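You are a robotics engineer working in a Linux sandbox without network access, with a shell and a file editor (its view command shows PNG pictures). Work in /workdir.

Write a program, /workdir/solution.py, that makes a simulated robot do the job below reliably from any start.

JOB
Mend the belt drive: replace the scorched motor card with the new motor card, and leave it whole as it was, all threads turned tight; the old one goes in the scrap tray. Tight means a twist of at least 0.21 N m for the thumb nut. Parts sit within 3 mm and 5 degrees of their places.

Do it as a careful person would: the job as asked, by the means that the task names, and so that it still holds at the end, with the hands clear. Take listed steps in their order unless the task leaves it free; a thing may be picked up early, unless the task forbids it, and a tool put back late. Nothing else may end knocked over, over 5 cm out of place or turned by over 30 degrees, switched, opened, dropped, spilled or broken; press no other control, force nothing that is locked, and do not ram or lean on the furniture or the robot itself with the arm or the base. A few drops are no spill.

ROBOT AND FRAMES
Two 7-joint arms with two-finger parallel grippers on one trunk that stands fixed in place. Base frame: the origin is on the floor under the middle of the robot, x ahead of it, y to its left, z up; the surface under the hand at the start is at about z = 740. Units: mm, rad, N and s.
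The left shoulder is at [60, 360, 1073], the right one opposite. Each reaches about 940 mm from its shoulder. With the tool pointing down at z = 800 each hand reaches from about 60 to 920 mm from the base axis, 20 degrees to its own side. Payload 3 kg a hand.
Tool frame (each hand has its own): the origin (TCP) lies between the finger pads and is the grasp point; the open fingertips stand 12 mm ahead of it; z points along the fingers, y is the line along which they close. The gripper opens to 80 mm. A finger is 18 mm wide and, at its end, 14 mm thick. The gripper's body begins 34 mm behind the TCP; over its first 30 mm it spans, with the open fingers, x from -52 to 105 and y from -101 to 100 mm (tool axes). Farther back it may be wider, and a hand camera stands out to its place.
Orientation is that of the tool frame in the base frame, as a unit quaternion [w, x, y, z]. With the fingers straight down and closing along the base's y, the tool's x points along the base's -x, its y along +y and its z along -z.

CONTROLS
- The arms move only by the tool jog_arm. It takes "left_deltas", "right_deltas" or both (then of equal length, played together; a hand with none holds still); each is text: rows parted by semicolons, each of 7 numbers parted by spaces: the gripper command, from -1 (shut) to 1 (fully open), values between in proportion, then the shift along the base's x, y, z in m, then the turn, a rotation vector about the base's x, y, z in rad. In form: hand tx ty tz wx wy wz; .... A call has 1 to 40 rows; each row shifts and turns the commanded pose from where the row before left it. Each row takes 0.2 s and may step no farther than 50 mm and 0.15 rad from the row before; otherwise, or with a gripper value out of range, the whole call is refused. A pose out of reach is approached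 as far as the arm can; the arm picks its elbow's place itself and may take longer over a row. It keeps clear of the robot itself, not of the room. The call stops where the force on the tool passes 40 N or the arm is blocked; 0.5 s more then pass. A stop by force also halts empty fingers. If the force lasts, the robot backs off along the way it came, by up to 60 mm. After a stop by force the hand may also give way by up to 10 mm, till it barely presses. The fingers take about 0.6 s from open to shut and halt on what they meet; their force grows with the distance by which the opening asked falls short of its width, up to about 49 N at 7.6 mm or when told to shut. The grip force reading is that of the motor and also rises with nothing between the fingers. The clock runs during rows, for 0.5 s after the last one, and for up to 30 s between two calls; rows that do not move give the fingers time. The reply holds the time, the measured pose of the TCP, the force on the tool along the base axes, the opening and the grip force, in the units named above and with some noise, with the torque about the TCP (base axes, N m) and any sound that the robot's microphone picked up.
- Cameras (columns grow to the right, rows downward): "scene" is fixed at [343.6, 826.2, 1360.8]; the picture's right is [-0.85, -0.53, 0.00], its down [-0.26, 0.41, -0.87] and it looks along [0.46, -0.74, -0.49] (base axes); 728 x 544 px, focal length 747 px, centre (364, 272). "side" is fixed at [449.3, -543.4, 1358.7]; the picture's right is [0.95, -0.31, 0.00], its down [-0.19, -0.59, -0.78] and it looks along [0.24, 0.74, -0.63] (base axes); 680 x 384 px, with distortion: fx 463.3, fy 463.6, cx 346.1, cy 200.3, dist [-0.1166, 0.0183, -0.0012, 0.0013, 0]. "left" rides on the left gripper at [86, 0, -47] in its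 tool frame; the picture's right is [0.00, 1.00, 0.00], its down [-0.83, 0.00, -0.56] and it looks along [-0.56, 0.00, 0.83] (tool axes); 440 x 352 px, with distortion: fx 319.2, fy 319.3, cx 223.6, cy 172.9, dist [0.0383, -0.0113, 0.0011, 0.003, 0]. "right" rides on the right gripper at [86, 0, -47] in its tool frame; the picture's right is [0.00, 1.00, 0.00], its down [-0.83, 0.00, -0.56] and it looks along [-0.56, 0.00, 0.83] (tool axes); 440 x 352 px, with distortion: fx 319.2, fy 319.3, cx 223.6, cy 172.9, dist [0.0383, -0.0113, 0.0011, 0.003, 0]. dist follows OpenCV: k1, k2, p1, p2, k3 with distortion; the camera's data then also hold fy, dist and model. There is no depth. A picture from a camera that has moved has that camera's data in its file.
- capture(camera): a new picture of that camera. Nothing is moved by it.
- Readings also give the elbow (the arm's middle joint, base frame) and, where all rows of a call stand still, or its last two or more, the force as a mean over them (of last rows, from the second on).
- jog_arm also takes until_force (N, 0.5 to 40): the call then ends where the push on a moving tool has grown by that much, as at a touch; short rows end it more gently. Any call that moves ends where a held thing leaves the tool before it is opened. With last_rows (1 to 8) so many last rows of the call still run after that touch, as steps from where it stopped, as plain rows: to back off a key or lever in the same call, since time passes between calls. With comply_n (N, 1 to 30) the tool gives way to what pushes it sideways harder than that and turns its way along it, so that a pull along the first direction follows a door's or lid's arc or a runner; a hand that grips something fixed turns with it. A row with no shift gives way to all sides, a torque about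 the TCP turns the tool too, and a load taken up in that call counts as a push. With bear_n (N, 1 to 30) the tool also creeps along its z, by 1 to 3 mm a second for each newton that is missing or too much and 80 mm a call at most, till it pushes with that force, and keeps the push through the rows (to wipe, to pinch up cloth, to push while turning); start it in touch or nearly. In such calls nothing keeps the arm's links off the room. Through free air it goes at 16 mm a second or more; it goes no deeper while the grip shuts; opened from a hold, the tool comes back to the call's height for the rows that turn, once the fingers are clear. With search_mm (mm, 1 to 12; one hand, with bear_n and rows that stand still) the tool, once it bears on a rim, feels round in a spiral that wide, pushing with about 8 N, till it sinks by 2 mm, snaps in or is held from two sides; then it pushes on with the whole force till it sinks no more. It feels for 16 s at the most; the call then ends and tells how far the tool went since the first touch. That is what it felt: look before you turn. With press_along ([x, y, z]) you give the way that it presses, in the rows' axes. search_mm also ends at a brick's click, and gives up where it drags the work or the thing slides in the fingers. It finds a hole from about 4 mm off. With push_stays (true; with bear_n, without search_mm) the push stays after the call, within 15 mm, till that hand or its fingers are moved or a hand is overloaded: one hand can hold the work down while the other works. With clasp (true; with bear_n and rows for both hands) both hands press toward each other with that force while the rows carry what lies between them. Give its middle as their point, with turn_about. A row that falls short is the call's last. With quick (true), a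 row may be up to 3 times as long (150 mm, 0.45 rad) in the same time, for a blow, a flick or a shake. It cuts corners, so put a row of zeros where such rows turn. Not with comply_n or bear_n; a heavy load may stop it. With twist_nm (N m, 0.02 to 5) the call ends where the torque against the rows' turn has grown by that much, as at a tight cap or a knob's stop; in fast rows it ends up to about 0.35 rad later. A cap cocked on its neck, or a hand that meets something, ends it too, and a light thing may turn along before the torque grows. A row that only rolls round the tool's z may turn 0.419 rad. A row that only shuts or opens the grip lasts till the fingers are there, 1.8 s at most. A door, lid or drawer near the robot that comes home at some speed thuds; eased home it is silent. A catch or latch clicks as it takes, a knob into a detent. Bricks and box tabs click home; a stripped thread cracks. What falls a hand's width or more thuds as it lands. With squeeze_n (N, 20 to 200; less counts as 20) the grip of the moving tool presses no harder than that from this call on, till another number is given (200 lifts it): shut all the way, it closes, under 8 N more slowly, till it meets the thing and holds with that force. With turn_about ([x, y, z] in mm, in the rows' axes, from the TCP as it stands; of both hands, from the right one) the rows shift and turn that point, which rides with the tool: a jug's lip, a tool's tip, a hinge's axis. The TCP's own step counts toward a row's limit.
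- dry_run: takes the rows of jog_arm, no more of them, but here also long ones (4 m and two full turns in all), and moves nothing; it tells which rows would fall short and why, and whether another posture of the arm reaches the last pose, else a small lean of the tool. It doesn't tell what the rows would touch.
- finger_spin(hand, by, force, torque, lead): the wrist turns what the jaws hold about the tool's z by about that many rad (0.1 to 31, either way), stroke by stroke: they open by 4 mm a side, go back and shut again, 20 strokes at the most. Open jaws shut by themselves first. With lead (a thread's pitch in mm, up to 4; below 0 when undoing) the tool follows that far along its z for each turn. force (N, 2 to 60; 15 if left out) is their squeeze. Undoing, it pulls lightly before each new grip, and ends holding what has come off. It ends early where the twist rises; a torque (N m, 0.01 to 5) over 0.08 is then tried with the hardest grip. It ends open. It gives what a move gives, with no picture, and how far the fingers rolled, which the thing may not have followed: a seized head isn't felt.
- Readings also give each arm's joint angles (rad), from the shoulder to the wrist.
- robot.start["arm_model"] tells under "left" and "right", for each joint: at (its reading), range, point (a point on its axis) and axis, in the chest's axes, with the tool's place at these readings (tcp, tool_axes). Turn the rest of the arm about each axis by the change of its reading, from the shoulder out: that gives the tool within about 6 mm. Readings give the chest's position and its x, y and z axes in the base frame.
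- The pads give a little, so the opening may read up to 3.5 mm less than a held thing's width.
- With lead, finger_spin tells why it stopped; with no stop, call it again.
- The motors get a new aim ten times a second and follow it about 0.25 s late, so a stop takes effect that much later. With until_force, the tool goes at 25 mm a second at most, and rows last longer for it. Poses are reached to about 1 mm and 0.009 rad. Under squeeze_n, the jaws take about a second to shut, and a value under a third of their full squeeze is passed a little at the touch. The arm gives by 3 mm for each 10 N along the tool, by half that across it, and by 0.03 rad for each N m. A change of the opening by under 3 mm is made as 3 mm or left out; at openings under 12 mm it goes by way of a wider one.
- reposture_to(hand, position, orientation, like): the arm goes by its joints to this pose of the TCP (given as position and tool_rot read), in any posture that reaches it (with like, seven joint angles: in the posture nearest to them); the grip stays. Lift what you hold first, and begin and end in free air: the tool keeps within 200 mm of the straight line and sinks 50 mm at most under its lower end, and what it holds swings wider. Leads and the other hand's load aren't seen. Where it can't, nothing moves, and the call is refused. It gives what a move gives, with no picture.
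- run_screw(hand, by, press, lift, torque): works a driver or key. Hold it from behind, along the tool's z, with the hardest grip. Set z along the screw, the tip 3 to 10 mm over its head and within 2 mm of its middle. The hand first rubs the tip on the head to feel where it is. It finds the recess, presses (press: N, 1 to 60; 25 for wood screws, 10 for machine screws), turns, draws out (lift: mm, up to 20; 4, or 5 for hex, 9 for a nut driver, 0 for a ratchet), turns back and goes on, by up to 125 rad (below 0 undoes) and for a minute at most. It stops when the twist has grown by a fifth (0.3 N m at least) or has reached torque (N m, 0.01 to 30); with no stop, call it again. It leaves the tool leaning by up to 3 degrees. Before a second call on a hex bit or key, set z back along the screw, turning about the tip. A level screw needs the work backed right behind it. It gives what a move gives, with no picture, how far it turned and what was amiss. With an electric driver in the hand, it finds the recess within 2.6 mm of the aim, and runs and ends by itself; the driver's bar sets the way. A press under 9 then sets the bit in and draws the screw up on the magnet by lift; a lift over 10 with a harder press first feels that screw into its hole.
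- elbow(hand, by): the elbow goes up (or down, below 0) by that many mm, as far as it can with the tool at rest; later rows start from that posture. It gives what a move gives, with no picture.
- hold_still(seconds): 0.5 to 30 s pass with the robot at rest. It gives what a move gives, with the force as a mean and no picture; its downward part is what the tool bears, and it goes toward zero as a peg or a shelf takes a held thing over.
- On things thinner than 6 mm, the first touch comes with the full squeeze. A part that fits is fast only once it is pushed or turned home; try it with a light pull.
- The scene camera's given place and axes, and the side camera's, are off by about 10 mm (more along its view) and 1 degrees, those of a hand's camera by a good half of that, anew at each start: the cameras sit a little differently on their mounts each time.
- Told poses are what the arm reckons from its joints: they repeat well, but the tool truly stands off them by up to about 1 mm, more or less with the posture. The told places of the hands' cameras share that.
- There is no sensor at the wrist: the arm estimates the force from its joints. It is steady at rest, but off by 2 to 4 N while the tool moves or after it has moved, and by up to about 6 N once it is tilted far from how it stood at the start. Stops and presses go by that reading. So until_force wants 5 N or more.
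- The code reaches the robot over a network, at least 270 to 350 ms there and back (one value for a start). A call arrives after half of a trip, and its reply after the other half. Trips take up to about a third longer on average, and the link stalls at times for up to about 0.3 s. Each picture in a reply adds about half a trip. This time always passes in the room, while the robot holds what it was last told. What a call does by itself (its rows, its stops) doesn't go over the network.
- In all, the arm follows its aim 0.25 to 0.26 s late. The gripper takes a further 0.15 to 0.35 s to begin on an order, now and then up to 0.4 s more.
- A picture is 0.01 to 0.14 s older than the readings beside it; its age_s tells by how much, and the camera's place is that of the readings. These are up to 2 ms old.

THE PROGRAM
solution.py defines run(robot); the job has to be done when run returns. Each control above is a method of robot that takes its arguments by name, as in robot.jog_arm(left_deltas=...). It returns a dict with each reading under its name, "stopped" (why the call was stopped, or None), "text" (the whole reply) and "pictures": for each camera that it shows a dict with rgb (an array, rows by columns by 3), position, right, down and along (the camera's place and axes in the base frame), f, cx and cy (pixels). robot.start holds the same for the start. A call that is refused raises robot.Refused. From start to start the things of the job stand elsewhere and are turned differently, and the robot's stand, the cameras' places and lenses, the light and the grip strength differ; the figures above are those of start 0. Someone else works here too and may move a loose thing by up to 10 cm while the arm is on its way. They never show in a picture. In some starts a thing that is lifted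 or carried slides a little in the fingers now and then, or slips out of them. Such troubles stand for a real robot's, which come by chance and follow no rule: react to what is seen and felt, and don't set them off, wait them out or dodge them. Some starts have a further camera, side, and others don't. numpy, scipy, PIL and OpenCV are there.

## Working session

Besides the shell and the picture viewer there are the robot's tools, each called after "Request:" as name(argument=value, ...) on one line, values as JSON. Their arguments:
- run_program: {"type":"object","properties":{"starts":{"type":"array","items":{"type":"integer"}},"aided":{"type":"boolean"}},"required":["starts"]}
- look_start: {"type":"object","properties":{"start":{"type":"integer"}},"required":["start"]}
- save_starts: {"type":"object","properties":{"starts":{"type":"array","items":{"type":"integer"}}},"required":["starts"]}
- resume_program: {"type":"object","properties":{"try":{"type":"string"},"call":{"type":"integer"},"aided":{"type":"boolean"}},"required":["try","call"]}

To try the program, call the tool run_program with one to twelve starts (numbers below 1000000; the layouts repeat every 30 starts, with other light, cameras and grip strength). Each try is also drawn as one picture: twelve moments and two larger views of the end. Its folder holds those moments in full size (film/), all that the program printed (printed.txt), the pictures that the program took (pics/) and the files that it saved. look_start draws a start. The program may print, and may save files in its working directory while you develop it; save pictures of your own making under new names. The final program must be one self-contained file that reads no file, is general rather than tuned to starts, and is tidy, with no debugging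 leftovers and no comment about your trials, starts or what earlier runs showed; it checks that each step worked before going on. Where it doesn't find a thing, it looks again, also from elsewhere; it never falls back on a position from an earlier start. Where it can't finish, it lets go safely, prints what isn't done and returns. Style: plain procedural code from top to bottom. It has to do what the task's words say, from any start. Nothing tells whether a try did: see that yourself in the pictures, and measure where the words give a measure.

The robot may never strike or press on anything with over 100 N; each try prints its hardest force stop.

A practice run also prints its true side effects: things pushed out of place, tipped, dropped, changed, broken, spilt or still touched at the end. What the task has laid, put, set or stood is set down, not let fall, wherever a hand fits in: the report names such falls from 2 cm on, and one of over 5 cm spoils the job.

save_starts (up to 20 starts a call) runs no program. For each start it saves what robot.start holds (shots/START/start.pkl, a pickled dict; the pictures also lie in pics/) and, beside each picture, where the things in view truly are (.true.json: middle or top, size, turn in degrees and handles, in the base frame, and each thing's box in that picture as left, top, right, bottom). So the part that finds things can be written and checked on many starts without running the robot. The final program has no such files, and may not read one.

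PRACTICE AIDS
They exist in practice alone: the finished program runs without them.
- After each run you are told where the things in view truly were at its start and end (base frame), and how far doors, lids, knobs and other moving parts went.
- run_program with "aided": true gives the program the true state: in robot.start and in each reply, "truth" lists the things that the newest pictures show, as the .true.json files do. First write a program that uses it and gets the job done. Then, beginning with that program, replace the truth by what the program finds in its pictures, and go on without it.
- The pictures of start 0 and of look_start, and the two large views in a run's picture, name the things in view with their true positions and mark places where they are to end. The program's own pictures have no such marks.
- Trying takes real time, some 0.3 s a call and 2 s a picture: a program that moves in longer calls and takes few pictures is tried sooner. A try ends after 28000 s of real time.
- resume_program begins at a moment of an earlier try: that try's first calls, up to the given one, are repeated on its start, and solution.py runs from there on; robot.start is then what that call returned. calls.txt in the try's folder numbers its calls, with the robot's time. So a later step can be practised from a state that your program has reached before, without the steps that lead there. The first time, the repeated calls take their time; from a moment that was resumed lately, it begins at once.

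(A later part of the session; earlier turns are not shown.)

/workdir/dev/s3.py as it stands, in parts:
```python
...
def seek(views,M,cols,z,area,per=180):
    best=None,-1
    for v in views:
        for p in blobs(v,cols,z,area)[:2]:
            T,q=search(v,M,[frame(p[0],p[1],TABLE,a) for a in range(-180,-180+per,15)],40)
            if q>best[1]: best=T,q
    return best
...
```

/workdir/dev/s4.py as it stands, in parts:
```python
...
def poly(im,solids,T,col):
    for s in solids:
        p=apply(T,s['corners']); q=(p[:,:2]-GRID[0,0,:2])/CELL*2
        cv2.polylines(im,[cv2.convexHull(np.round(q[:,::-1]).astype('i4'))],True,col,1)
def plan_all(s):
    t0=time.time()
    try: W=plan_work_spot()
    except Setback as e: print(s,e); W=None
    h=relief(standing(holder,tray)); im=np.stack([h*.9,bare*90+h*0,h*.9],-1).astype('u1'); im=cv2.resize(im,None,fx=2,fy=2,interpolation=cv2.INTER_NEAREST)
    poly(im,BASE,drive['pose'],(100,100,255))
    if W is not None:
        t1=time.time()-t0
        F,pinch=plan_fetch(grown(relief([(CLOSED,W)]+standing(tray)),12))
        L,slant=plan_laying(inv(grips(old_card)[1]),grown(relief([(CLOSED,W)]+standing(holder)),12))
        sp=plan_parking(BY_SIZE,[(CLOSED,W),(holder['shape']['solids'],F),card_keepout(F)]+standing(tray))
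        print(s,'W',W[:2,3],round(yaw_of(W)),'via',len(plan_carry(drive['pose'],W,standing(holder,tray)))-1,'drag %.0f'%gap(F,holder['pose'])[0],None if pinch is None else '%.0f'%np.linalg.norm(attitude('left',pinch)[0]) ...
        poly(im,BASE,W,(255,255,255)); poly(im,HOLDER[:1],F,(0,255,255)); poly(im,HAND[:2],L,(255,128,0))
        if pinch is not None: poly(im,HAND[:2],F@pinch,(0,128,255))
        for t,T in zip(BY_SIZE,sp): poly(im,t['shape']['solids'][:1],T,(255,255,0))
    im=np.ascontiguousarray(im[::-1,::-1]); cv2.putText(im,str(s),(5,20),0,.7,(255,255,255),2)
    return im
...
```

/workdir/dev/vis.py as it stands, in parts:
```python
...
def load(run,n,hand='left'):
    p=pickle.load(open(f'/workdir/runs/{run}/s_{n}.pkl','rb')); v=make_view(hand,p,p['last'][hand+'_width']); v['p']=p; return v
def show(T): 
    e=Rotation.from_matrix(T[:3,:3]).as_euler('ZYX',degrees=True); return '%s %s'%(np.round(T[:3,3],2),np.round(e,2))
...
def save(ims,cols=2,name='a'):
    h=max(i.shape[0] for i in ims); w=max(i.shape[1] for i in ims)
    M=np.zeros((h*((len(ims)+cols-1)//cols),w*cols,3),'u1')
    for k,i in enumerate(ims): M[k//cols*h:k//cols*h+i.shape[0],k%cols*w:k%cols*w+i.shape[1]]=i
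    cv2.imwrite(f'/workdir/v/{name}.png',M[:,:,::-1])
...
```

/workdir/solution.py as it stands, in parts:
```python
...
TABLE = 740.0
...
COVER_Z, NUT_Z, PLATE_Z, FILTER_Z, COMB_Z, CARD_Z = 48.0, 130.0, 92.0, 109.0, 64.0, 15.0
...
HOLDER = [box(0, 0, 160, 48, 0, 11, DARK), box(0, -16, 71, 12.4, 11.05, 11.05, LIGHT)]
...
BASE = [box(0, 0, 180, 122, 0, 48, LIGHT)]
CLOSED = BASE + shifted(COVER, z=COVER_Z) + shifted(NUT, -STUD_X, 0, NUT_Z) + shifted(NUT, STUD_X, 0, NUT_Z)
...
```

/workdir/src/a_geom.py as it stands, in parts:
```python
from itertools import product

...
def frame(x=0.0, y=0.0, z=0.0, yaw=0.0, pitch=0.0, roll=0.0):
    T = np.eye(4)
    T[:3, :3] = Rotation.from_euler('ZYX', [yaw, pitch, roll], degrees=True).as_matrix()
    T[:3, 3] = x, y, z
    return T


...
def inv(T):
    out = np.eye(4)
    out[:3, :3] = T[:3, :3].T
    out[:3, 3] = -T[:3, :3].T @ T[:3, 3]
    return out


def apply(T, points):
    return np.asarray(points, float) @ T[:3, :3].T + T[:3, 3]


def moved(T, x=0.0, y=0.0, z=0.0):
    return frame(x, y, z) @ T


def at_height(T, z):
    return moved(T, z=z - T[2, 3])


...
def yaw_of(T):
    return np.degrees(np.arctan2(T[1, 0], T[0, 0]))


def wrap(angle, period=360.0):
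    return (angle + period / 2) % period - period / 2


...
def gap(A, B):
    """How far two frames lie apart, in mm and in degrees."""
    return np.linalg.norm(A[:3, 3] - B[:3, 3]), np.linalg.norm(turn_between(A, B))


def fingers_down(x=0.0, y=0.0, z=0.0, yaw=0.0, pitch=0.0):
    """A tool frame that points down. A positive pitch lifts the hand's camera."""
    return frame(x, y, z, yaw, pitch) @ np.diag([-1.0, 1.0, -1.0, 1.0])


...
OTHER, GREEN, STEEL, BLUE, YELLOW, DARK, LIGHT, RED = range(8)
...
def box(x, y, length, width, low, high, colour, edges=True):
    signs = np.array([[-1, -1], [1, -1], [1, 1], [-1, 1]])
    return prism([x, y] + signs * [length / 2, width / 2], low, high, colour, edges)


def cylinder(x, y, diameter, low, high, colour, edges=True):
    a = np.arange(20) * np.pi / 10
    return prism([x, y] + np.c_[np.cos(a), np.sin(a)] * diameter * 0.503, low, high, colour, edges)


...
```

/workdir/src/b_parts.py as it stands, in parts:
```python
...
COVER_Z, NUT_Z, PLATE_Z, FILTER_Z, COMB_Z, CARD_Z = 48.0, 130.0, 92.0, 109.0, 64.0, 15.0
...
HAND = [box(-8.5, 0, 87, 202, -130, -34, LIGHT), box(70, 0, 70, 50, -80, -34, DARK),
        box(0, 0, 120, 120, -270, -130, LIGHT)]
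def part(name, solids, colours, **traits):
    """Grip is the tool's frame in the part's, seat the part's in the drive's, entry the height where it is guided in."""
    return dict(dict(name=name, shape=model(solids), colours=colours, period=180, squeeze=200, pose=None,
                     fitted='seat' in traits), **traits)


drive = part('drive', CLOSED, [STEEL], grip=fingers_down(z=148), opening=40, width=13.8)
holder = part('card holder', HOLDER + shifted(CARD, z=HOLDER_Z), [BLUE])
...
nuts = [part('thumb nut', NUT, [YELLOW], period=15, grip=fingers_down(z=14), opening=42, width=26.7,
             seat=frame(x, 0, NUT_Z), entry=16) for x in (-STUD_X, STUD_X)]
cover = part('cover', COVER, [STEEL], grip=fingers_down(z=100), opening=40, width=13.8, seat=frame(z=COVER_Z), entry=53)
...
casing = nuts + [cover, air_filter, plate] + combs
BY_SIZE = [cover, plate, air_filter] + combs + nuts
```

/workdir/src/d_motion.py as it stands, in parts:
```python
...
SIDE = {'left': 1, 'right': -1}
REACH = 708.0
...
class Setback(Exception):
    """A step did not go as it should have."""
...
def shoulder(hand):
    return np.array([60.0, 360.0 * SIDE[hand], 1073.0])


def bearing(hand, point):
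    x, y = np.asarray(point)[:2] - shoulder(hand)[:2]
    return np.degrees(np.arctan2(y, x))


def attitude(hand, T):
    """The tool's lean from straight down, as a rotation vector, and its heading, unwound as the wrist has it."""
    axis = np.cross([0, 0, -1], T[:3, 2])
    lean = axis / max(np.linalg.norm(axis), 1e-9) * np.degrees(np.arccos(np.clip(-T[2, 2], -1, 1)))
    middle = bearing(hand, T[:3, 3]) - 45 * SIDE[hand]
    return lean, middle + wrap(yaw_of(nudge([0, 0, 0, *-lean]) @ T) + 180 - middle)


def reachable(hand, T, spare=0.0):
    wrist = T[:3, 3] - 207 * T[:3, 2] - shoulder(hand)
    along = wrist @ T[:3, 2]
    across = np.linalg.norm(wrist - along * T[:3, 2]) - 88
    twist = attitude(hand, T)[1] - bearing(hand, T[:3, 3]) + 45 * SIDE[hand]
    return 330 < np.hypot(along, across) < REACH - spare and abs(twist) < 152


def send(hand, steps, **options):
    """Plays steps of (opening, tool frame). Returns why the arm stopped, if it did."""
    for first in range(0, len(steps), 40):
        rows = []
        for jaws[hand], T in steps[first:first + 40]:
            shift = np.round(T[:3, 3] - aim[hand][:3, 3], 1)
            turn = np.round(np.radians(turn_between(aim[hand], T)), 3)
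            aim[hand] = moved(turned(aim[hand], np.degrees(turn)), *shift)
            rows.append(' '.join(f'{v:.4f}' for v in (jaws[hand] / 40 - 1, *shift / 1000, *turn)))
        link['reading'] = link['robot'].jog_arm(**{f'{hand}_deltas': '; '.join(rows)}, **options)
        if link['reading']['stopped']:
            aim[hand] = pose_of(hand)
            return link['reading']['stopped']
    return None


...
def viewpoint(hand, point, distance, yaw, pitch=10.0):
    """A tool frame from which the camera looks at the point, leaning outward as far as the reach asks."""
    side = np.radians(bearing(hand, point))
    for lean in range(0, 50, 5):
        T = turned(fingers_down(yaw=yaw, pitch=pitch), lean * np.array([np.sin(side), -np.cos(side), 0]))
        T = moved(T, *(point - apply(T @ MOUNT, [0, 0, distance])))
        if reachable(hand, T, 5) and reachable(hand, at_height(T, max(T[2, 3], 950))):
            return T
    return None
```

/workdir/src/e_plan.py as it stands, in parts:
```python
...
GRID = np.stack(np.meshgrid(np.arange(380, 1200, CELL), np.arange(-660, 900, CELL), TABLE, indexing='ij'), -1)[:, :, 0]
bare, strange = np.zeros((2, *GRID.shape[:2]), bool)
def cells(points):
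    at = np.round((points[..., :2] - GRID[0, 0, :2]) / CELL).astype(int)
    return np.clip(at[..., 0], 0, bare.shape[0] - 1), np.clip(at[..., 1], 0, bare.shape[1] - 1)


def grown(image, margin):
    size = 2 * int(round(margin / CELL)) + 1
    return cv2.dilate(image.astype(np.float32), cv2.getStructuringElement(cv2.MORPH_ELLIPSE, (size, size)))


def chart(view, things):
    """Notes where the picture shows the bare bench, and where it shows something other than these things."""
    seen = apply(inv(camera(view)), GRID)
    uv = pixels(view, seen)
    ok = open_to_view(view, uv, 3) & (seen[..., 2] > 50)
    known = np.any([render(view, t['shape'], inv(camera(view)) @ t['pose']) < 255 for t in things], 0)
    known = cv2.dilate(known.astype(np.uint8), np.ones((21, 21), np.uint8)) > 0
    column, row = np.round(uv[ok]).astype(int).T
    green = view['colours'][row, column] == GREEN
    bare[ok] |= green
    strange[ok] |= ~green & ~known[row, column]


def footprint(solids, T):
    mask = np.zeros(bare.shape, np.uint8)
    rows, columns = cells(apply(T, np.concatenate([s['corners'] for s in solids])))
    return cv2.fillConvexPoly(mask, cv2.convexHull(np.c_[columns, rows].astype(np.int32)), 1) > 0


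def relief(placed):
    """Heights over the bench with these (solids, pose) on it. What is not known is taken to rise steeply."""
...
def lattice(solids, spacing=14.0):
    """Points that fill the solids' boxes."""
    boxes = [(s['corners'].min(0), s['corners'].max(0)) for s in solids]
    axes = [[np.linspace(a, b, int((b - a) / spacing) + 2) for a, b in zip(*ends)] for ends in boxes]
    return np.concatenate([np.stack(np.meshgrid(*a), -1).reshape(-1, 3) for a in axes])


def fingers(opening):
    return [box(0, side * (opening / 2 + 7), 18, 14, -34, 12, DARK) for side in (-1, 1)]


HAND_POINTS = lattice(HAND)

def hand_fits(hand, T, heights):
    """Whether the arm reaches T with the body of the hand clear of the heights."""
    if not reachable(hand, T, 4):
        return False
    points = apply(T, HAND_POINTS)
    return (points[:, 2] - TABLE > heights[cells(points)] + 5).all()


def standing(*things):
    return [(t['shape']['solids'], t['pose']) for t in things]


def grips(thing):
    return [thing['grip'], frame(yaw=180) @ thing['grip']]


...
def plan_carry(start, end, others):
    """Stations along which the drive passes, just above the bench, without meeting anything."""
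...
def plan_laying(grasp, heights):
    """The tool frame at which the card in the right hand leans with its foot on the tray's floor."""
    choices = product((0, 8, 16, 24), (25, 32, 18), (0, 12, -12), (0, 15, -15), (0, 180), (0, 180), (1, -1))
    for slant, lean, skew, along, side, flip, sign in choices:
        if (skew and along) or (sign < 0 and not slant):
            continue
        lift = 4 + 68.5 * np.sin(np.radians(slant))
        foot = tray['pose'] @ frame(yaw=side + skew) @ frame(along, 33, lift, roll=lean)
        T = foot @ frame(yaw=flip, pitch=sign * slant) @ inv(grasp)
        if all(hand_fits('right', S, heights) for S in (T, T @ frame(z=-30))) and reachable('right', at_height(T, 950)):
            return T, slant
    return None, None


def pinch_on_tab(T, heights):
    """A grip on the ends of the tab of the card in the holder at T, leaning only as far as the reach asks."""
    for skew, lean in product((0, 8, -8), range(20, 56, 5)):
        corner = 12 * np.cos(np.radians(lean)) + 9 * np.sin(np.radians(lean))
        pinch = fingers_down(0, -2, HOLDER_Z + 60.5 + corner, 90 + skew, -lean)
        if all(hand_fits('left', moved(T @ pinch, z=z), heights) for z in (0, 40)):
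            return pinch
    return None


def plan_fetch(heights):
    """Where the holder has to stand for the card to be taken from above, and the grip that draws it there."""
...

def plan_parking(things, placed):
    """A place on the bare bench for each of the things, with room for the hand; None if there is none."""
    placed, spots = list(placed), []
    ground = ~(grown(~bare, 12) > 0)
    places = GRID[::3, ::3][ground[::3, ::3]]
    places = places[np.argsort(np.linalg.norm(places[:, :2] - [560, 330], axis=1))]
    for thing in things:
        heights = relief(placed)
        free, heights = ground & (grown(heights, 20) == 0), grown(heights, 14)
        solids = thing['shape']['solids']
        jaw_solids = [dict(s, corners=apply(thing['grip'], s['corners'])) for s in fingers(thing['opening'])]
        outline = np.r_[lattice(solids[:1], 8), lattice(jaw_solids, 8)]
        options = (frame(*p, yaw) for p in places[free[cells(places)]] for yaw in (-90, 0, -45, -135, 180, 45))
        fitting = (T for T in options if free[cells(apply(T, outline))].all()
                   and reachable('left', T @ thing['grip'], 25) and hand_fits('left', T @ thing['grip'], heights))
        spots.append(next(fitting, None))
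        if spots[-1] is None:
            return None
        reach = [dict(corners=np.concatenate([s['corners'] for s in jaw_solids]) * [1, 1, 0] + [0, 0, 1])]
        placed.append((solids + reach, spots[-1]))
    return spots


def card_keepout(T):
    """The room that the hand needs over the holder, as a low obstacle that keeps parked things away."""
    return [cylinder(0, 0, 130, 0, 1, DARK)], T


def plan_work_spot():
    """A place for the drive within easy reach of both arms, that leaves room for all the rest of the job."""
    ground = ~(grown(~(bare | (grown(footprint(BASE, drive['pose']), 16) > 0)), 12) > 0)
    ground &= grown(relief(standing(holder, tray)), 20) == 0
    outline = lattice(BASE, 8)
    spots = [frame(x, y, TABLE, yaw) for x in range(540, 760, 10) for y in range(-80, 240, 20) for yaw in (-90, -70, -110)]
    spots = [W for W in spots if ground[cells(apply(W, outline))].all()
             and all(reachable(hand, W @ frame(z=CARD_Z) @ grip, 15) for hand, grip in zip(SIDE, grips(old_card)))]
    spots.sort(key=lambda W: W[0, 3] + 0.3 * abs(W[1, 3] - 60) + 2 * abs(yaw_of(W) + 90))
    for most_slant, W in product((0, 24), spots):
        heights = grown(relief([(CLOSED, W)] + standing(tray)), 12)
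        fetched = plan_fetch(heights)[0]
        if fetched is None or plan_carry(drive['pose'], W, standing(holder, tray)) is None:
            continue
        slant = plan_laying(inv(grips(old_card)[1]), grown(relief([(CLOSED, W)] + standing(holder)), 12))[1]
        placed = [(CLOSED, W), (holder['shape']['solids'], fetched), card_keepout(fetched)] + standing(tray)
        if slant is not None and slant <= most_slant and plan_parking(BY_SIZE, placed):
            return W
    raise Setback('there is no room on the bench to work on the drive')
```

View /workdir/v/a.png

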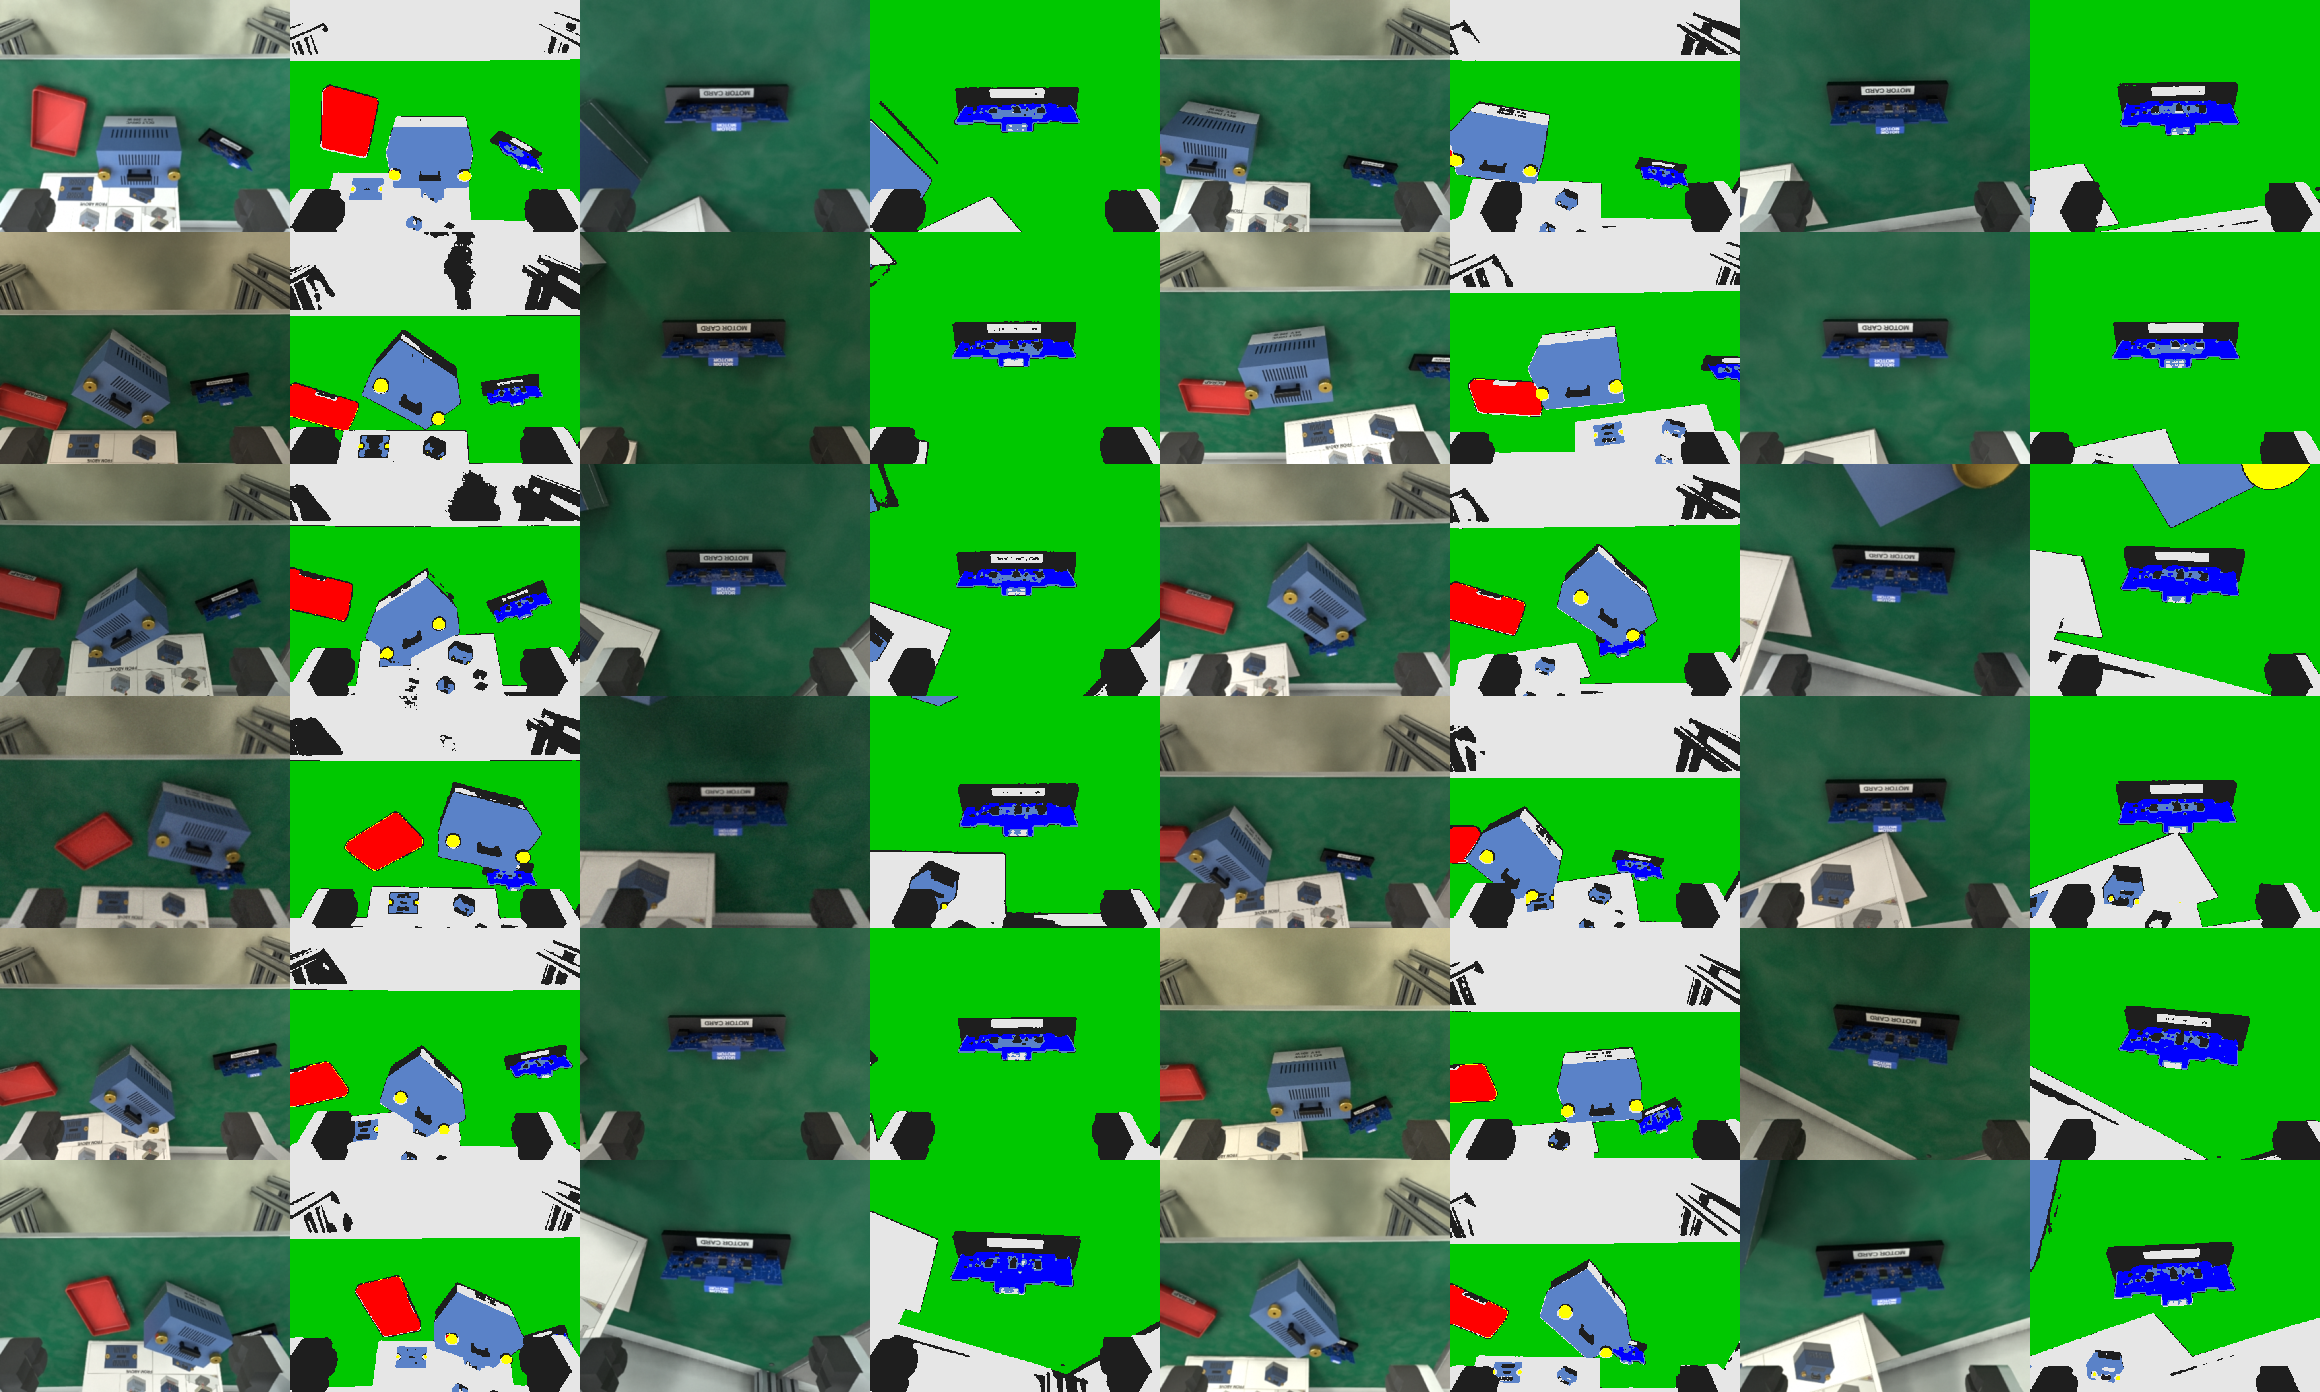

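```bash
cd /workdir; kill -- -$(cat /tmp/bash_jobs.1000/c48827c5449e/pid); cat > dev/s5.py <<'E'
exec(open('/workdir/dev/s4.py').read())
D={}
for s in (31,32,33,34,35,37,38,41,42,51,52,59):
    run=f'013_start{s}'; bare[:]=0; strange[:]=0
    V=[lp(run,n) for n in (1,2,3,4)]
    drive['pose']=seek(V,Mc,[STEEL],840,9000)[0]; holder['pose']=seek(V,Mh,[BLUE],780,1500)[0]; tray['pose']=seek(V,Mt,[RED],752,6000)[0]
    for v in V: chart(v,[drive,holder,tray])
    D[s]=(bare.copy(),strange.copy(),drive['pose'],holder['pose'],tray['pose'])
    t0=time.time(); h=grown(relief(standing(tray)),12); F,p=plan_fetch(h); t1=time.time()
    L,sl=plan_laying(inv(grips(old_card)[1]),grown(relief(standing(holder)),12)); t2=time.time()
    print(s,None if F is None else round(gap(F,holder['pose'])[0]),None if p is None else round(np.linalg.norm(attitude('left',p)[0])),sl,'%.2f %.2f'%(t1-t0,t2-t1),flush=True)
pickle.dump(D,open('/workdir/dev/maps.pkl','wb'))
E
timeout 300 python dev/s5.py
```

```text
31 0 None 0 0.01 0.01
32 40 20 0 0.02 0.01
33 0 None 0 0.01 0.01
34 0 None 0 0.01 0.01
35 0 None 0 0.01 0.01
37 110 30 0 0.03 0.01
38 80 20 0 0.03 0.01
41 40 20 0 0.02 0.01
42 0 None 0 0.01 0.01
51 None None 0 0.11 0.01
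52 120 40 0 0.04 0.01
59 None None 0 0.28 0.01
```

```bash
cd /workdir; cat > dev/s6.py <<'E'
exec(open('/workdir/dev/s4.py').read())
D=pickle.load(open('/workdir/dev/maps.pkl','rb'))
def use(s):
    bare[:],strange[:],drive['pose'],holder['pose'],tray['pose']=D[s]
def spare(hand,T):
    wrist = T[:3, 3] - 207 * T[:3, 2] - shoulder(hand); along = wrist @ T[:3, 2]
    return REACH-np.hypot(along,np.linalg.norm(wrist - along * T[:3, 2]) - 88)
if sys.argv[0].endswith('s6.py'):
  for s,true in ((51,(951,339,-55)),(59,(954,237,-116)),(52,(942,483,-65))):
    use(s); h=grown(relief(standing(tray)),12); print(s,show(holder['pose']))
    H=frame(true[0],true[1],740,true[2])
    for skew in (0,8,-8):
      o=''
      for lean in range(30,66,5):
        corner = 12 * np.cos(np.radians(lean)) + 9 * np.sin(np.radians(lean))
        T=H@fingers_down(0, -2, HOLDER_Z + 60.5 + corner, 90 + skew, -lean); P=apply(T,HAND_POINTS)
        o+=' %d: %.0f/%.0f clr %.0f |'%(lean,spare('left',T),spare('left',moved(T,z=40)),(P[:,2]-TABLE-h[cells(P)]).min())
      print(skew,o)
E
python dev/s6.py; grep -n "dry_run" -r dev/*.py | head
```

```text
51 [957.2  339.13 740.  ] [-55.35   0.     0.  ]
0  30: -27/-22 clr 57 | 35: -19/-14 clr 48 | 40: -13/-7 clr 39 | 45: -8/-1 clr 30 | 50: -4/3 clr 22 | 55: -2/6 clr 13 | 60: 0/9 clr 5 | 65: 1/10 clr -2 |
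8  30: -34/-30 clr 57 | 35: -28/-23 clr 48 | 40: -22/-17 clr 39 | 45: -18/-11 clr 30 | 50: -14/-7 clr 22 | 55: -11/-4 clr 13 | 60: -10/-2 clr 5 | 65: -9/-0 clr -2 |
-8  30: -21/-16 clr 57 | 35: -13/-7 clr 48 | 40: -6/0 clr 39 | 45: -1/6 clr 30 | 50: 2/10 clr 22 | 55: 4/13 clr 13 | 60: 6/15 clr 5 | 65: 7/16 clr -2 |
59 [960.65 232.39 740.  ] [-115.75    0.      0.  ]
0  30: -26/-21 clr 57 | 35: -18/-12 clr 48 | 40: -11/-5 clr 39 | 45: -7/1 clr 30 | 50: -4/5 clr 22 | 55: -3/7 clr 13 | 60: -3/7 clr 5 | 65: -3/7 clr -2 |
8  30: -23/-18 clr 57 | 35: -15/-9 clr 48 | 40: -9/-2 clr 39 | 45: -5/3 clr 30 | 50: -3/6 clr 22 | 55: -3/7 clr 13 | 60: -4/7 clr 5 | 65: -7/4 clr -2 |
-8  30: -30/-25 clr 57 | 35: -22/-16 clr 48 | 40: -16/-9 clr 39 | 45: -11/-3 clr 30 | 50: -7/1 clr 22 | 55: -5/4 clr 13 | 60: -4/6 clr 5 | 65: -3/6 clr -2 |
52 [933.27 475.38 740.  ] [-64.54   0.     0.  ]
0  30: -14/-9 clr 57 | 35: -6/0 clr 48 | 40: 1/8 clr 39 | 45: 5/13 clr 30 | 50: 8/17 clr 22 | 55: 9/19 clr 13 | 60: 9/19 clr 5 | 65: 8/18 clr -2 |
8  30: -18/-13 clr 57 | 35: -10/-4 clr 48 | 40: -3/3 clr 39 | 45: 2/9 clr 30 | 50: 5/13 clr 22 | 55: 7/16 clr 13 | 60: 8/18 clr 5 | 65: 8/18 clr -2 |
-8  30: -11/-6 clr 57 | 35: -3/3 clr 48 | 40: 3/10 clr 39 | 45: 7/15 clr 30 | 50: 9/18 clr 22 | 55: 9/19 clr 13 | 60: 7/18 clr 5 | 65: 4/15 clr -2 |
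```

```bash
cd /workdir; python - <<'E'
import re
p='src/d_motion.py'; s=open(p).read()
a=s.index('def reachable'); b=s.index('def send')
s=s[:a]+'''def spare_reach(hand, T):
    """How many mm the arm could stretch beyond T; below zero where it does not get there."""
    wrist = T[:3, 3] - 207 * T[:3, 2] - shoulder(hand)
    along = wrist @ T[:3, 2]
    stretch = np.hypot(along, np.linalg.norm(wrist - along * T[:3, 2]) - 88)
    twist = attitude(hand, T)[1] - bearing(hand, T[:3, 3]) + 45 * SIDE[hand]
    return REACH - stretch if stretch > 330 and abs(twist) < 152 else -1000.0


'''+s[b:]
s=s.replace("if reachable(hand, T, 5) and reachable(hand, at_height(T, max(T[2, 3], 950))):","if spare_reach(hand, T) > 5:")
open(p,'w').write(s)
p='src/e_plan.py'; s=open(p).read()
a=s.index('def hand_fits'); b=s.index('def standing')
s=s[:a]+'''def hand_clear(T, heights):
    points = apply(T, HAND_POINTS)
    return (points[:, 2] - TABLE > heights[cells(points)] + 5).all()


def hand_fits(hand, T, heights, spare=4.0):
    return spare_reach(hand, T) > spare and hand_clear(T, heights)


'''+s[b:]
s=s.replace("if all(hand_fits('right', S, heights) for S in (T, T @ frame(z=-30))) and reachable('right', at_height(T, 950)):","if hand_fits('right', T, heights) and hand_clear(T @ frame(z=-30), heights):")
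a=s.index('def pinch_on_tab'); b=s.index('def plan_parking')
s=s[:a]+'''def pinch_on_tab():
    """A grip on the ends of the new card's tab, in the holder's frame, leaning only as far as the reach asks."""
    pinches = []
    for back, skew, lean in product((2, 5, 8), (0, 7, -7), range(20, 56, 5)):
        corner = 12 * np.cos(np.radians(lean)) + 9 * np.sin(np.radians(lean))
        pinches.append(fingers_down(0, -back, HOLDER_Z + 60.5 + corner, 90 + skew, -lean))
    return max(pinches, key=lambda pinch: min(spare_reach('left', holder['pose'] @ pinch), 7))


def card_within_reach(H, heights, spare):
    return any(hand_fits('left', H @ frame(z=HOLDER_Z) @ grip, heights, spare) for grip in grips(new_card))


def plan_fetch(heights):
    """Where the holder has to stand for the new card to be taken from above."""
    H, pinch = holder['pose'], pinch_on_tab()
    if card_within_reach(H, heights, 8):
        return H
    outline = lattice(HOLDER[:1], 8)
    toward = wrap(bearing('left', H[:3, 3]) - yaw_of(H) - 90)
    headings = sorted((-15, -8, 0, 8, 15), key=lambda a: abs(a - toward))
    for distance, heading in product(range(30, 190, 10), headings):
        T = H @ frame(yaw=heading) @ frame(y=-distance) @ frame(yaw=-heading)
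        if (card_within_reach(T, heights, 18) and not heights[cells(apply(T, outline))].any()
                and hand_clear(T @ pinch, heights) and hand_clear(H @ pinch, heights)):
            return T
    return None


'''+s[b:]
s=s.replace("""if free[cells(apply(T, outline))].all()
                   and reachable('left', T @ thing['grip'], 25) and hand_fits('left', T @ thing['grip'], heights))""","""if free[cells(apply(T, outline))].all()
                   and hand_fits('left', T @ thing['grip'], heights, 25))""")
a=s.index('def plan_work_spot')
s=s[:a]+'''def plan_work_spot():
    """A place for the drive within easy reach of both arms that leaves room for all the rest of the job."""
    ground = ~(grown(~(bare | (grown(footprint(BASE, drive['pose']), 16) > 0)), 12) > 0)
    ground &= grown(relief(standing(holder, tray)), 20) == 0
    outline = lattice(BASE, 8)
    spots = []
    for y, yaw in product(range(-80, 240, 20), (-90, -70, -110)):
        row = (frame(x, y, TABLE, yaw) for x in range(560, 780, 8))
        spots += islice((W for W in row if ground[cells(apply(W, outline))].all()), 0, 9, 4)
    spots = [W for W in spots if all(spare_reach(hand, W @ frame(z=CARD_Z) @ grip) > 15
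                                     for hand, grip in zip(SIDE, grips(old_card)))]
    spots.sort(key=lambda W: W[0, 3] + 0.3 * abs(W[1, 3] - 60) + 2 * abs(yaw_of(W) + 90))
    best, least_slant = None, 90
    for W in spots:
        fetched = plan_fetch(grown(relief([(CLOSED, W)] + standing(tray)), 14))
        if fetched is None or plan_carry(drive['pose'], W, standing(holder, tray)) is None:
            continue
        slant = plan_laying(inv(grips(old_card)[1]), grown(relief([(CLOSED, W)] + standing(holder)), 14))[1]
        placed = [(CLOSED, W), (holder['shape']['solids'], fetched), card_keepout(fetched)] + standing(tray)
        if slant < least_slant and plan_parking(BY_SIZE, placed):
            best, least_slant = W, slant
        if least_slant == 0:
            break
    if best is None:
        raise Setback('there is no room on the bench to work on the drive')
    return best


'''
s=s.replace("    return None, None\n","    return None, 90\n")
open(p,'w').write(s)
E
sed -i 's/^from itertools import product/from itertools import islice, product/' src/a_geom.py
sed -i 's/F,pinch=plan_fetch(grown(relief(\[(CLOSED,W)\]+standing(tray)),12))/F=plan_fetch(grown(relief([(CLOSED,W)]+standing(tray)),12)); pinch=None if F is holder["pose"] else pinch_on_tab()/' dev/s4.py
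cat > dev/s7.py <<'E'
exec(open('/workdir/dev/s6.py').read())
ims=[]
for s in D:
    use(s); ims.append(plan_all(s)); sys.stdout.flush()
save(ims,3)
E
timeout 400 python dev/s7.py
```

```text
31 there is no room on the bench to work on the drive
32 there is no room on the bench to work on the drive
33 there is no room on the bench to work on the drive
34 W [624. 100.] -90 via 0 drag 0 None slant 0 10.5s
35 there is no room on the bench to work on the drive
37 there is no room on the bench to work on the drive
38 there is no room on the bench to work on the drive
41 there is no room on the bench to work on the drive
42 W [624.   0.] -90 via 0 drag 0 None slant 0 8.7s
51 there is no room on the bench to work on the drive
52 there is no room on the bench to work on the drive
59 there is no room on the bench to work on the drive
```

View /workdir/v/a.png

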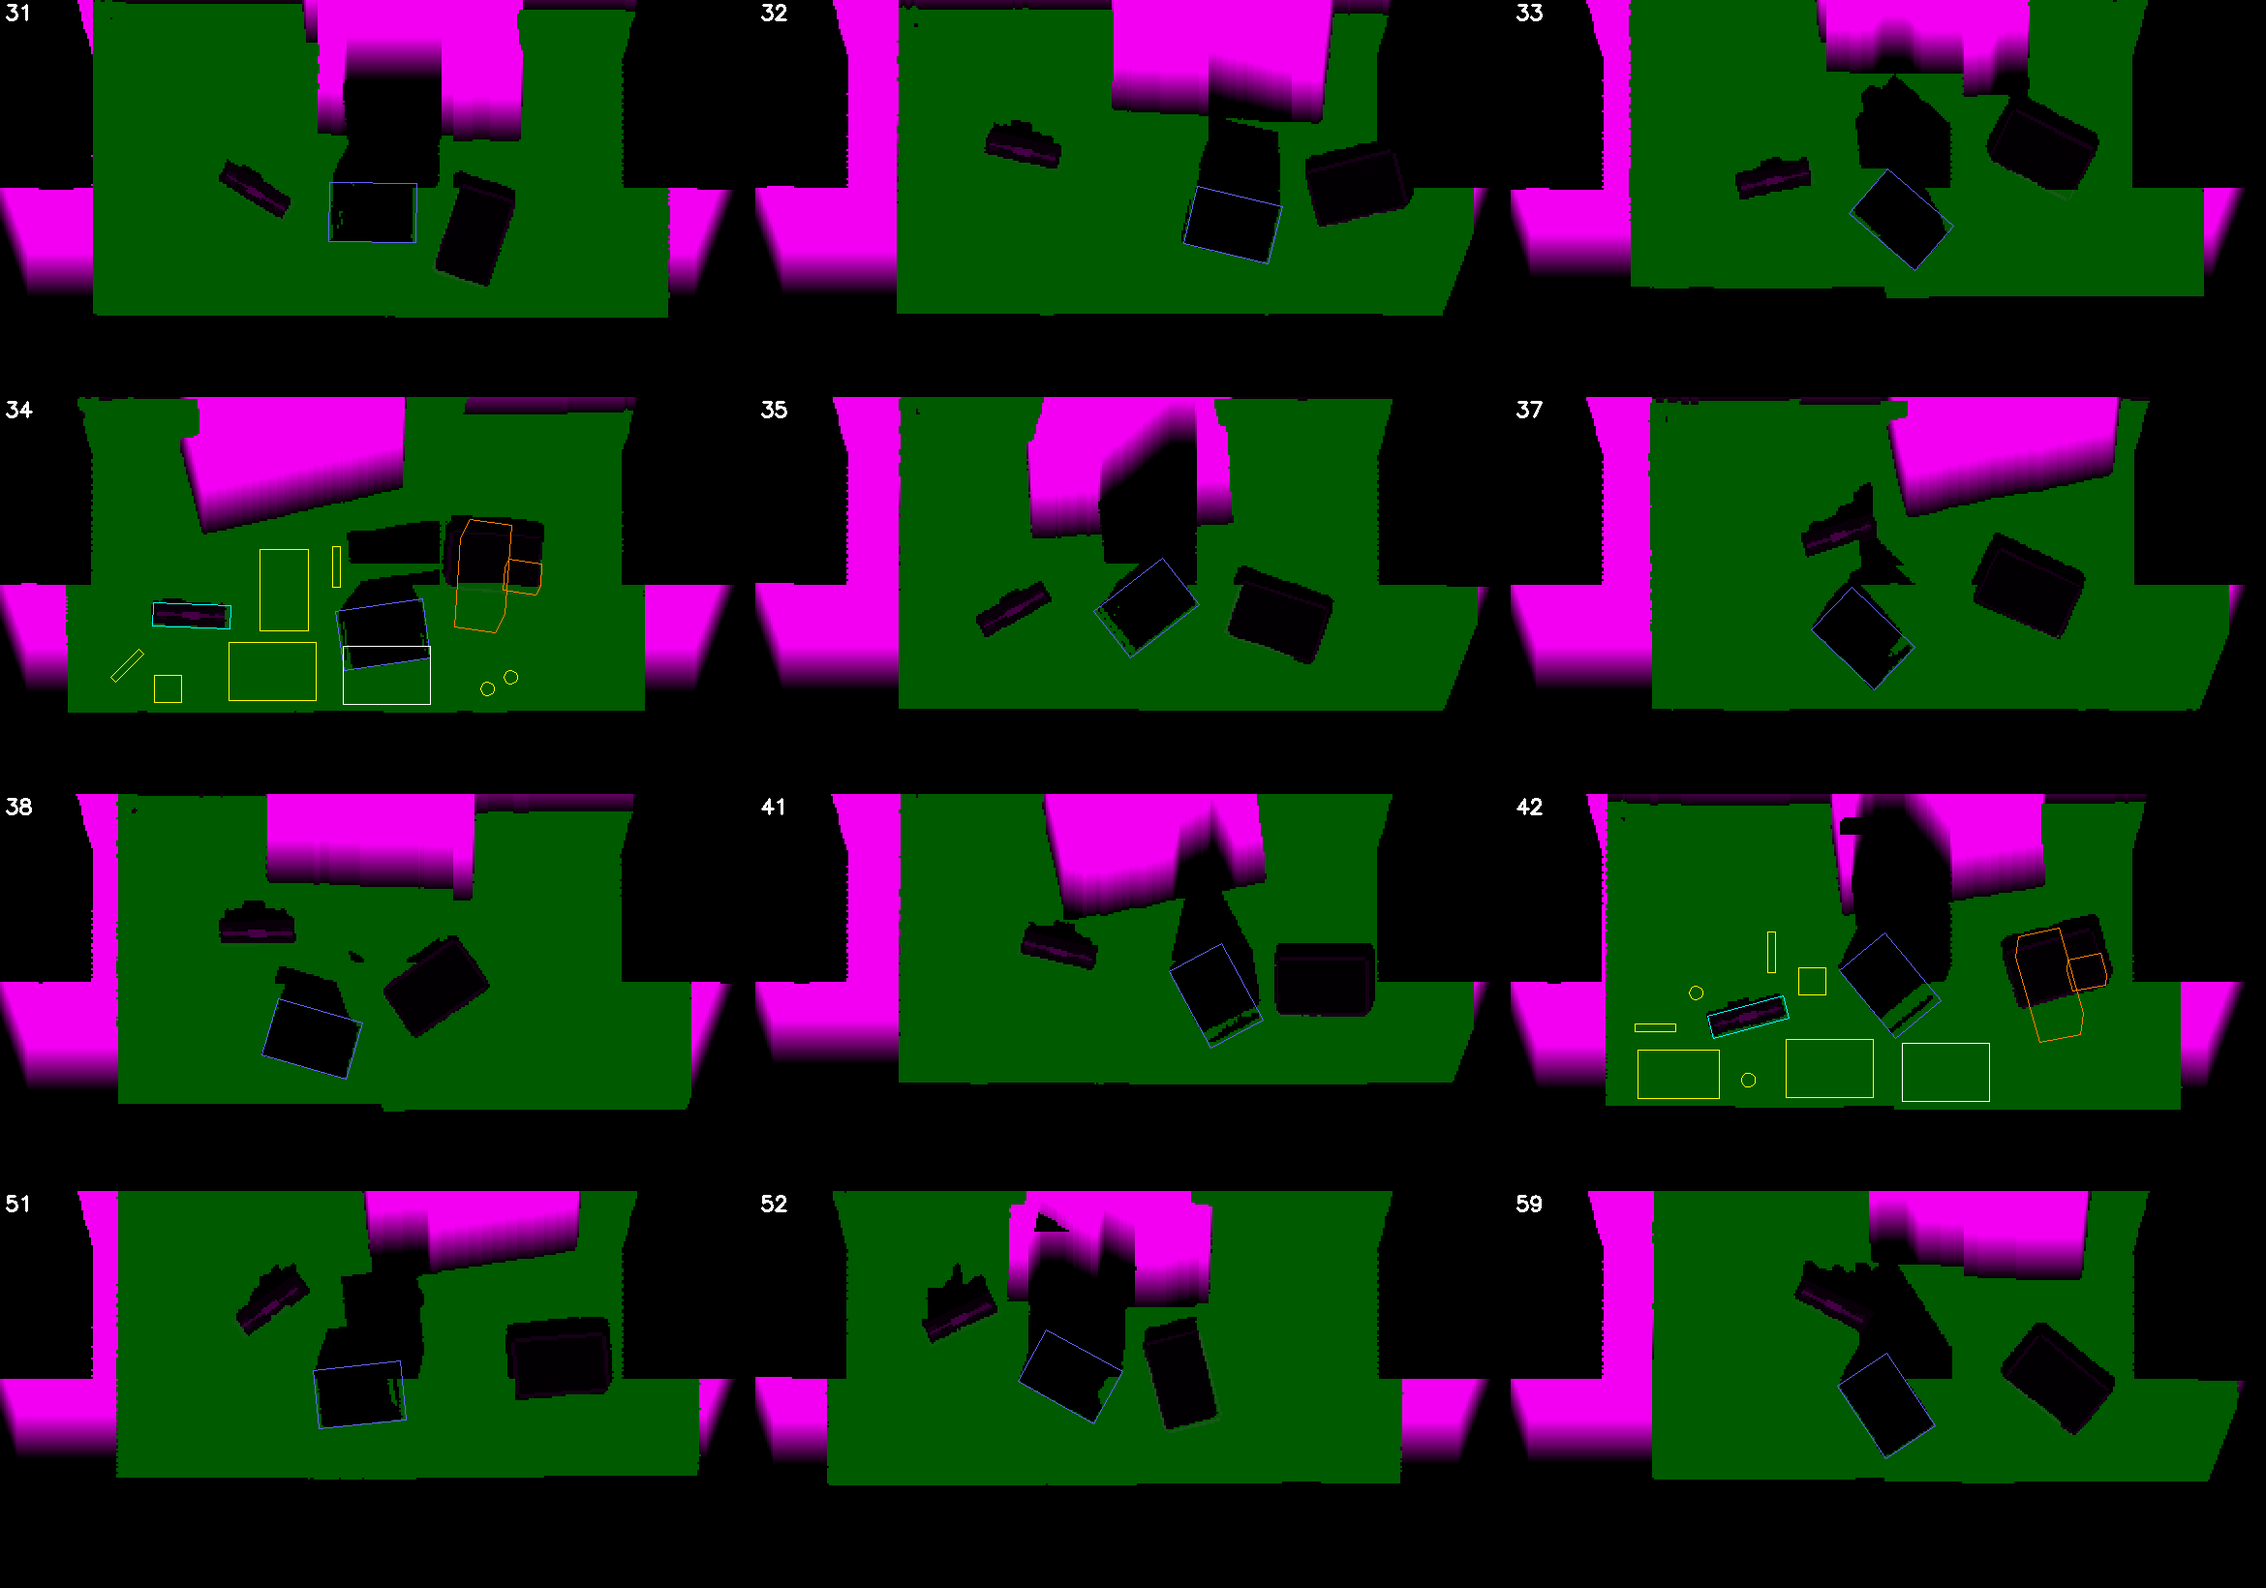

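```bash
cd /workdir; python - <<'E'
p='src/e_plan.py'; s=open(p).read()
a=s.index('def plan_parking'); b=s.index('def plan_work_spot')
s=s[:a]+'''def plan_parking(things, W, placed):
    """For each thing a hand, a grip that also suits its seat in the drive at W, and a place on the bare bench."""
    placed, plans = list(placed), []
    ground = grown(~bare, 12) == 0
    places = GRID[::3, ::3][ground[::3, ::3]]
    places = places[np.argsort(places[:, 0] + 0.3 * np.abs(places[:, 1] - W[1, 3]))]
    for thing in things:
        heights = relief(placed)
        free, heights = ground & (grown(heights, 16) == 0), grown(heights, 14)
        options = ((hand, grip, T) for hand in thing['hands'] for grip in grips(thing)
                   if spare_reach(hand, W @ thing['seat'] @ grip) > 10
                   for T in free_poses(floor_space(thing, grip), places, free)
                   if hand_fits(hand, T @ grip, heights, 25))
        plans.append(next(options, None))
        if plans[-1] is None:
            return None
        _, grip, T = plans[-1]
        placed.append((thing['shape']['solids'] + floor_space(thing, grip), T))
    return plans


def floor_space(thing, grip):
    """What the thing and the open fingers round it cover, as a low slab."""
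    corners = np.r_[thing['shape']['corners'], apply(grip, fingers(thing['opening'])['corners'])]
    low, high = corners.min(0)[:2], corners.max(0)[:2]
    return [box(*(low + high) / 2, *(high - low), 0, 1, OTHER)]


def free_poses(solids, places, free):
    outline, yaws = lattice(solids, 10), (-90, 0, -45, -135, 180, 45)
    places = places[free[cells(places)]]
    fits = [free[cells(places[:, None] + apply(frame(yaw=yaw), outline))].all(1) for yaw in yaws]
    return (frame(*places[i], yaws[k]) for i, k in np.argwhere(np.transpose(fits)))


def kept_clear(W, fetched, laying):
    """What stands on the bench while the drive is open, and the room that the hands need for the cards."""
    shadow = [dict(corners=apply(laying, s['corners']) * [1, 1, 0] + [0, 0, TABLE + 1]) for s in HAND]
    return [(CLOSED, W), (holder['shape']['solids'] + [cylinder(0, 0, 120, 0, 1, OTHER)], fetched),
            (shadow, np.eye(4))] + standing(tray)


'''+s[b:]
s=s.replace('''def fingers(opening):
    return [box(0, side * (opening / 2 + 7), 18, 14, -34, 12, DARK) for side in (-1, 1)]''','''def fingers(opening):
    return box(0, 0, 18, opening + 28, -12, 12, DARK)''')
a=s.index('def plan_work_spot')
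s=s[:a]+'''def plan_work_spot():
    """A place for the drive within easy reach of both arms that leaves room for all the rest of the job."""
    ground = (grown(~bare, 12) == 0) & (grown(relief(standing(holder, tray)), 20) == 0)
    outline = lattice(BASE, 8)
    spots = []
    for y, yaw in product(range(-80, 240, 20), (-90, -70, -110)):
        row = (frame(x, y, TABLE, yaw) for x in range(560, 780, 8))
        spots += islice((W for W in row if ground[cells(apply(W, outline))].all()), 0, 9, 4)
    spots = [W for W in spots if all(spare_reach(hand, W @ frame(z=CARD_Z) @ grip) > 15
                                     for hand, grip in zip(SIDE, grips(old_card)))]
    spots.sort(key=lambda W: W[0, 3] + 0.3 * abs(W[1, 3] - 40) + 2 * abs(yaw_of(W) + 90))
    best, least_slant = None, 90
    for W in spots:
        fetched = plan_fetch(grown(relief([(CLOSED, W)] + standing(tray)), 16))
        if fetched is None or plan_carry(drive['pose'], W, standing(holder, tray)) is None:
            continue
        laying, slant = plan_laying(inv(grips(old_card)[1]), grown(relief([(CLOSED, W)] + standing(holder)), 16))
        if slant < least_slant and plan_parking(PARKING_ORDER, W, kept_clear(W, fetched, laying)):
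            best, least_slant = W, slant
        if least_slant == 0:
            break
    if best is None:
        raise Setback('there is no room on the bench to work on the drive')
    return best


'''
s=s.replace('''    strange[ok] |= ~green & ~known[row, column]
''','''    strange[ok] |= ~green & ~known[row, column]
    for t in things:
        bare[grown(footprint(t['shape']['solids'], t['pose']), 16) > 0] = True
''')
open(p,'w').write(s)
p='src/b_parts.py'; s=open(p).read()
s=s.replace("BY_SIZE = [cover, plate, air_filter] + combs + nuts","PARKING_ORDER = [cover, plate] + nuts + combs + [air_filter]")
s=s.replace("period=180, squeeze=200, pose=None,\n                     fitted","period=180, squeeze=200, pose=None,\n                     hands=('left', 'right'), fitted")
s=s.replace("seat=frame(x, 0, NUT_Z), entry=16)","seat=frame(x, 0, NUT_Z), entry=16, hands=('left',))")
open(p,'w').write(s)
p='dev/s4.py'; s=open(p).read()
s=s.replace("sp=plan_parking(BY_SIZE,[(CLOSED,W),(holder['shape']['solids'],F),card_keepout(F)]+standing(tray))","sp=plan_parking(PARKING_ORDER,W,kept_clear(W,F,L))")
s=s.replace("for t,T in zip(BY_SIZE,sp): poly(im,t['shape']['solids'][:1],T,(255,255,0))","for t,(hh,g,T) in zip(PARKING_ORDER,sp or []): poly(im,t['shape']['solids'][:1],T,(255,255,0) if hh=='left' else (255,0,0))")
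s=s.replace("im=np.ascontiguousarray(im[::-1,::-1])","im=np.ascontiguousarray(im[::-1,::-1][60:350,40:740])")
open(p,'w').write(s)
E
sed -i '/t0=time.time(); h=grown/,/flush=True/d' dev/s5.py; python dev/s5.py; timeout 400 python dev/s7.py
```

```text
31 W [624. 120.] -90 via 0 drag 0 None slant 0 2.4s
32 W [624.  40.] -90 via 0 drag 50 20 slant 0 2.9s
33 W [664.  20.] -90 via 0 drag 0 None slant 0 4.9s
34 W [624.  40.] -90 via 0 drag 0 None slant 0 3.1s
35 W [632.  40.] -90 via 0 drag 0 None slant 0 3.2s
37 W [632.  20.] -90 via 0 drag 110 30 slant 0 2.9s
38 W [624. -80.] -90 via 1 drag 80 20 slant 0 3.3s
41 W [672.  20.] -90 via 0 drag 40 20 slant 0 4.2s
42 W [632.  40.] -90 via 0 drag 0 None slant 0 2.8s
51 W [680. -20.] -90 via 0 drag 160 55 slant 0 7.9s
52 there is no room on the bench to work on the drive
59 W [672.  20.] -90 via 0 drag 130 55 slant 0 2.8s
```

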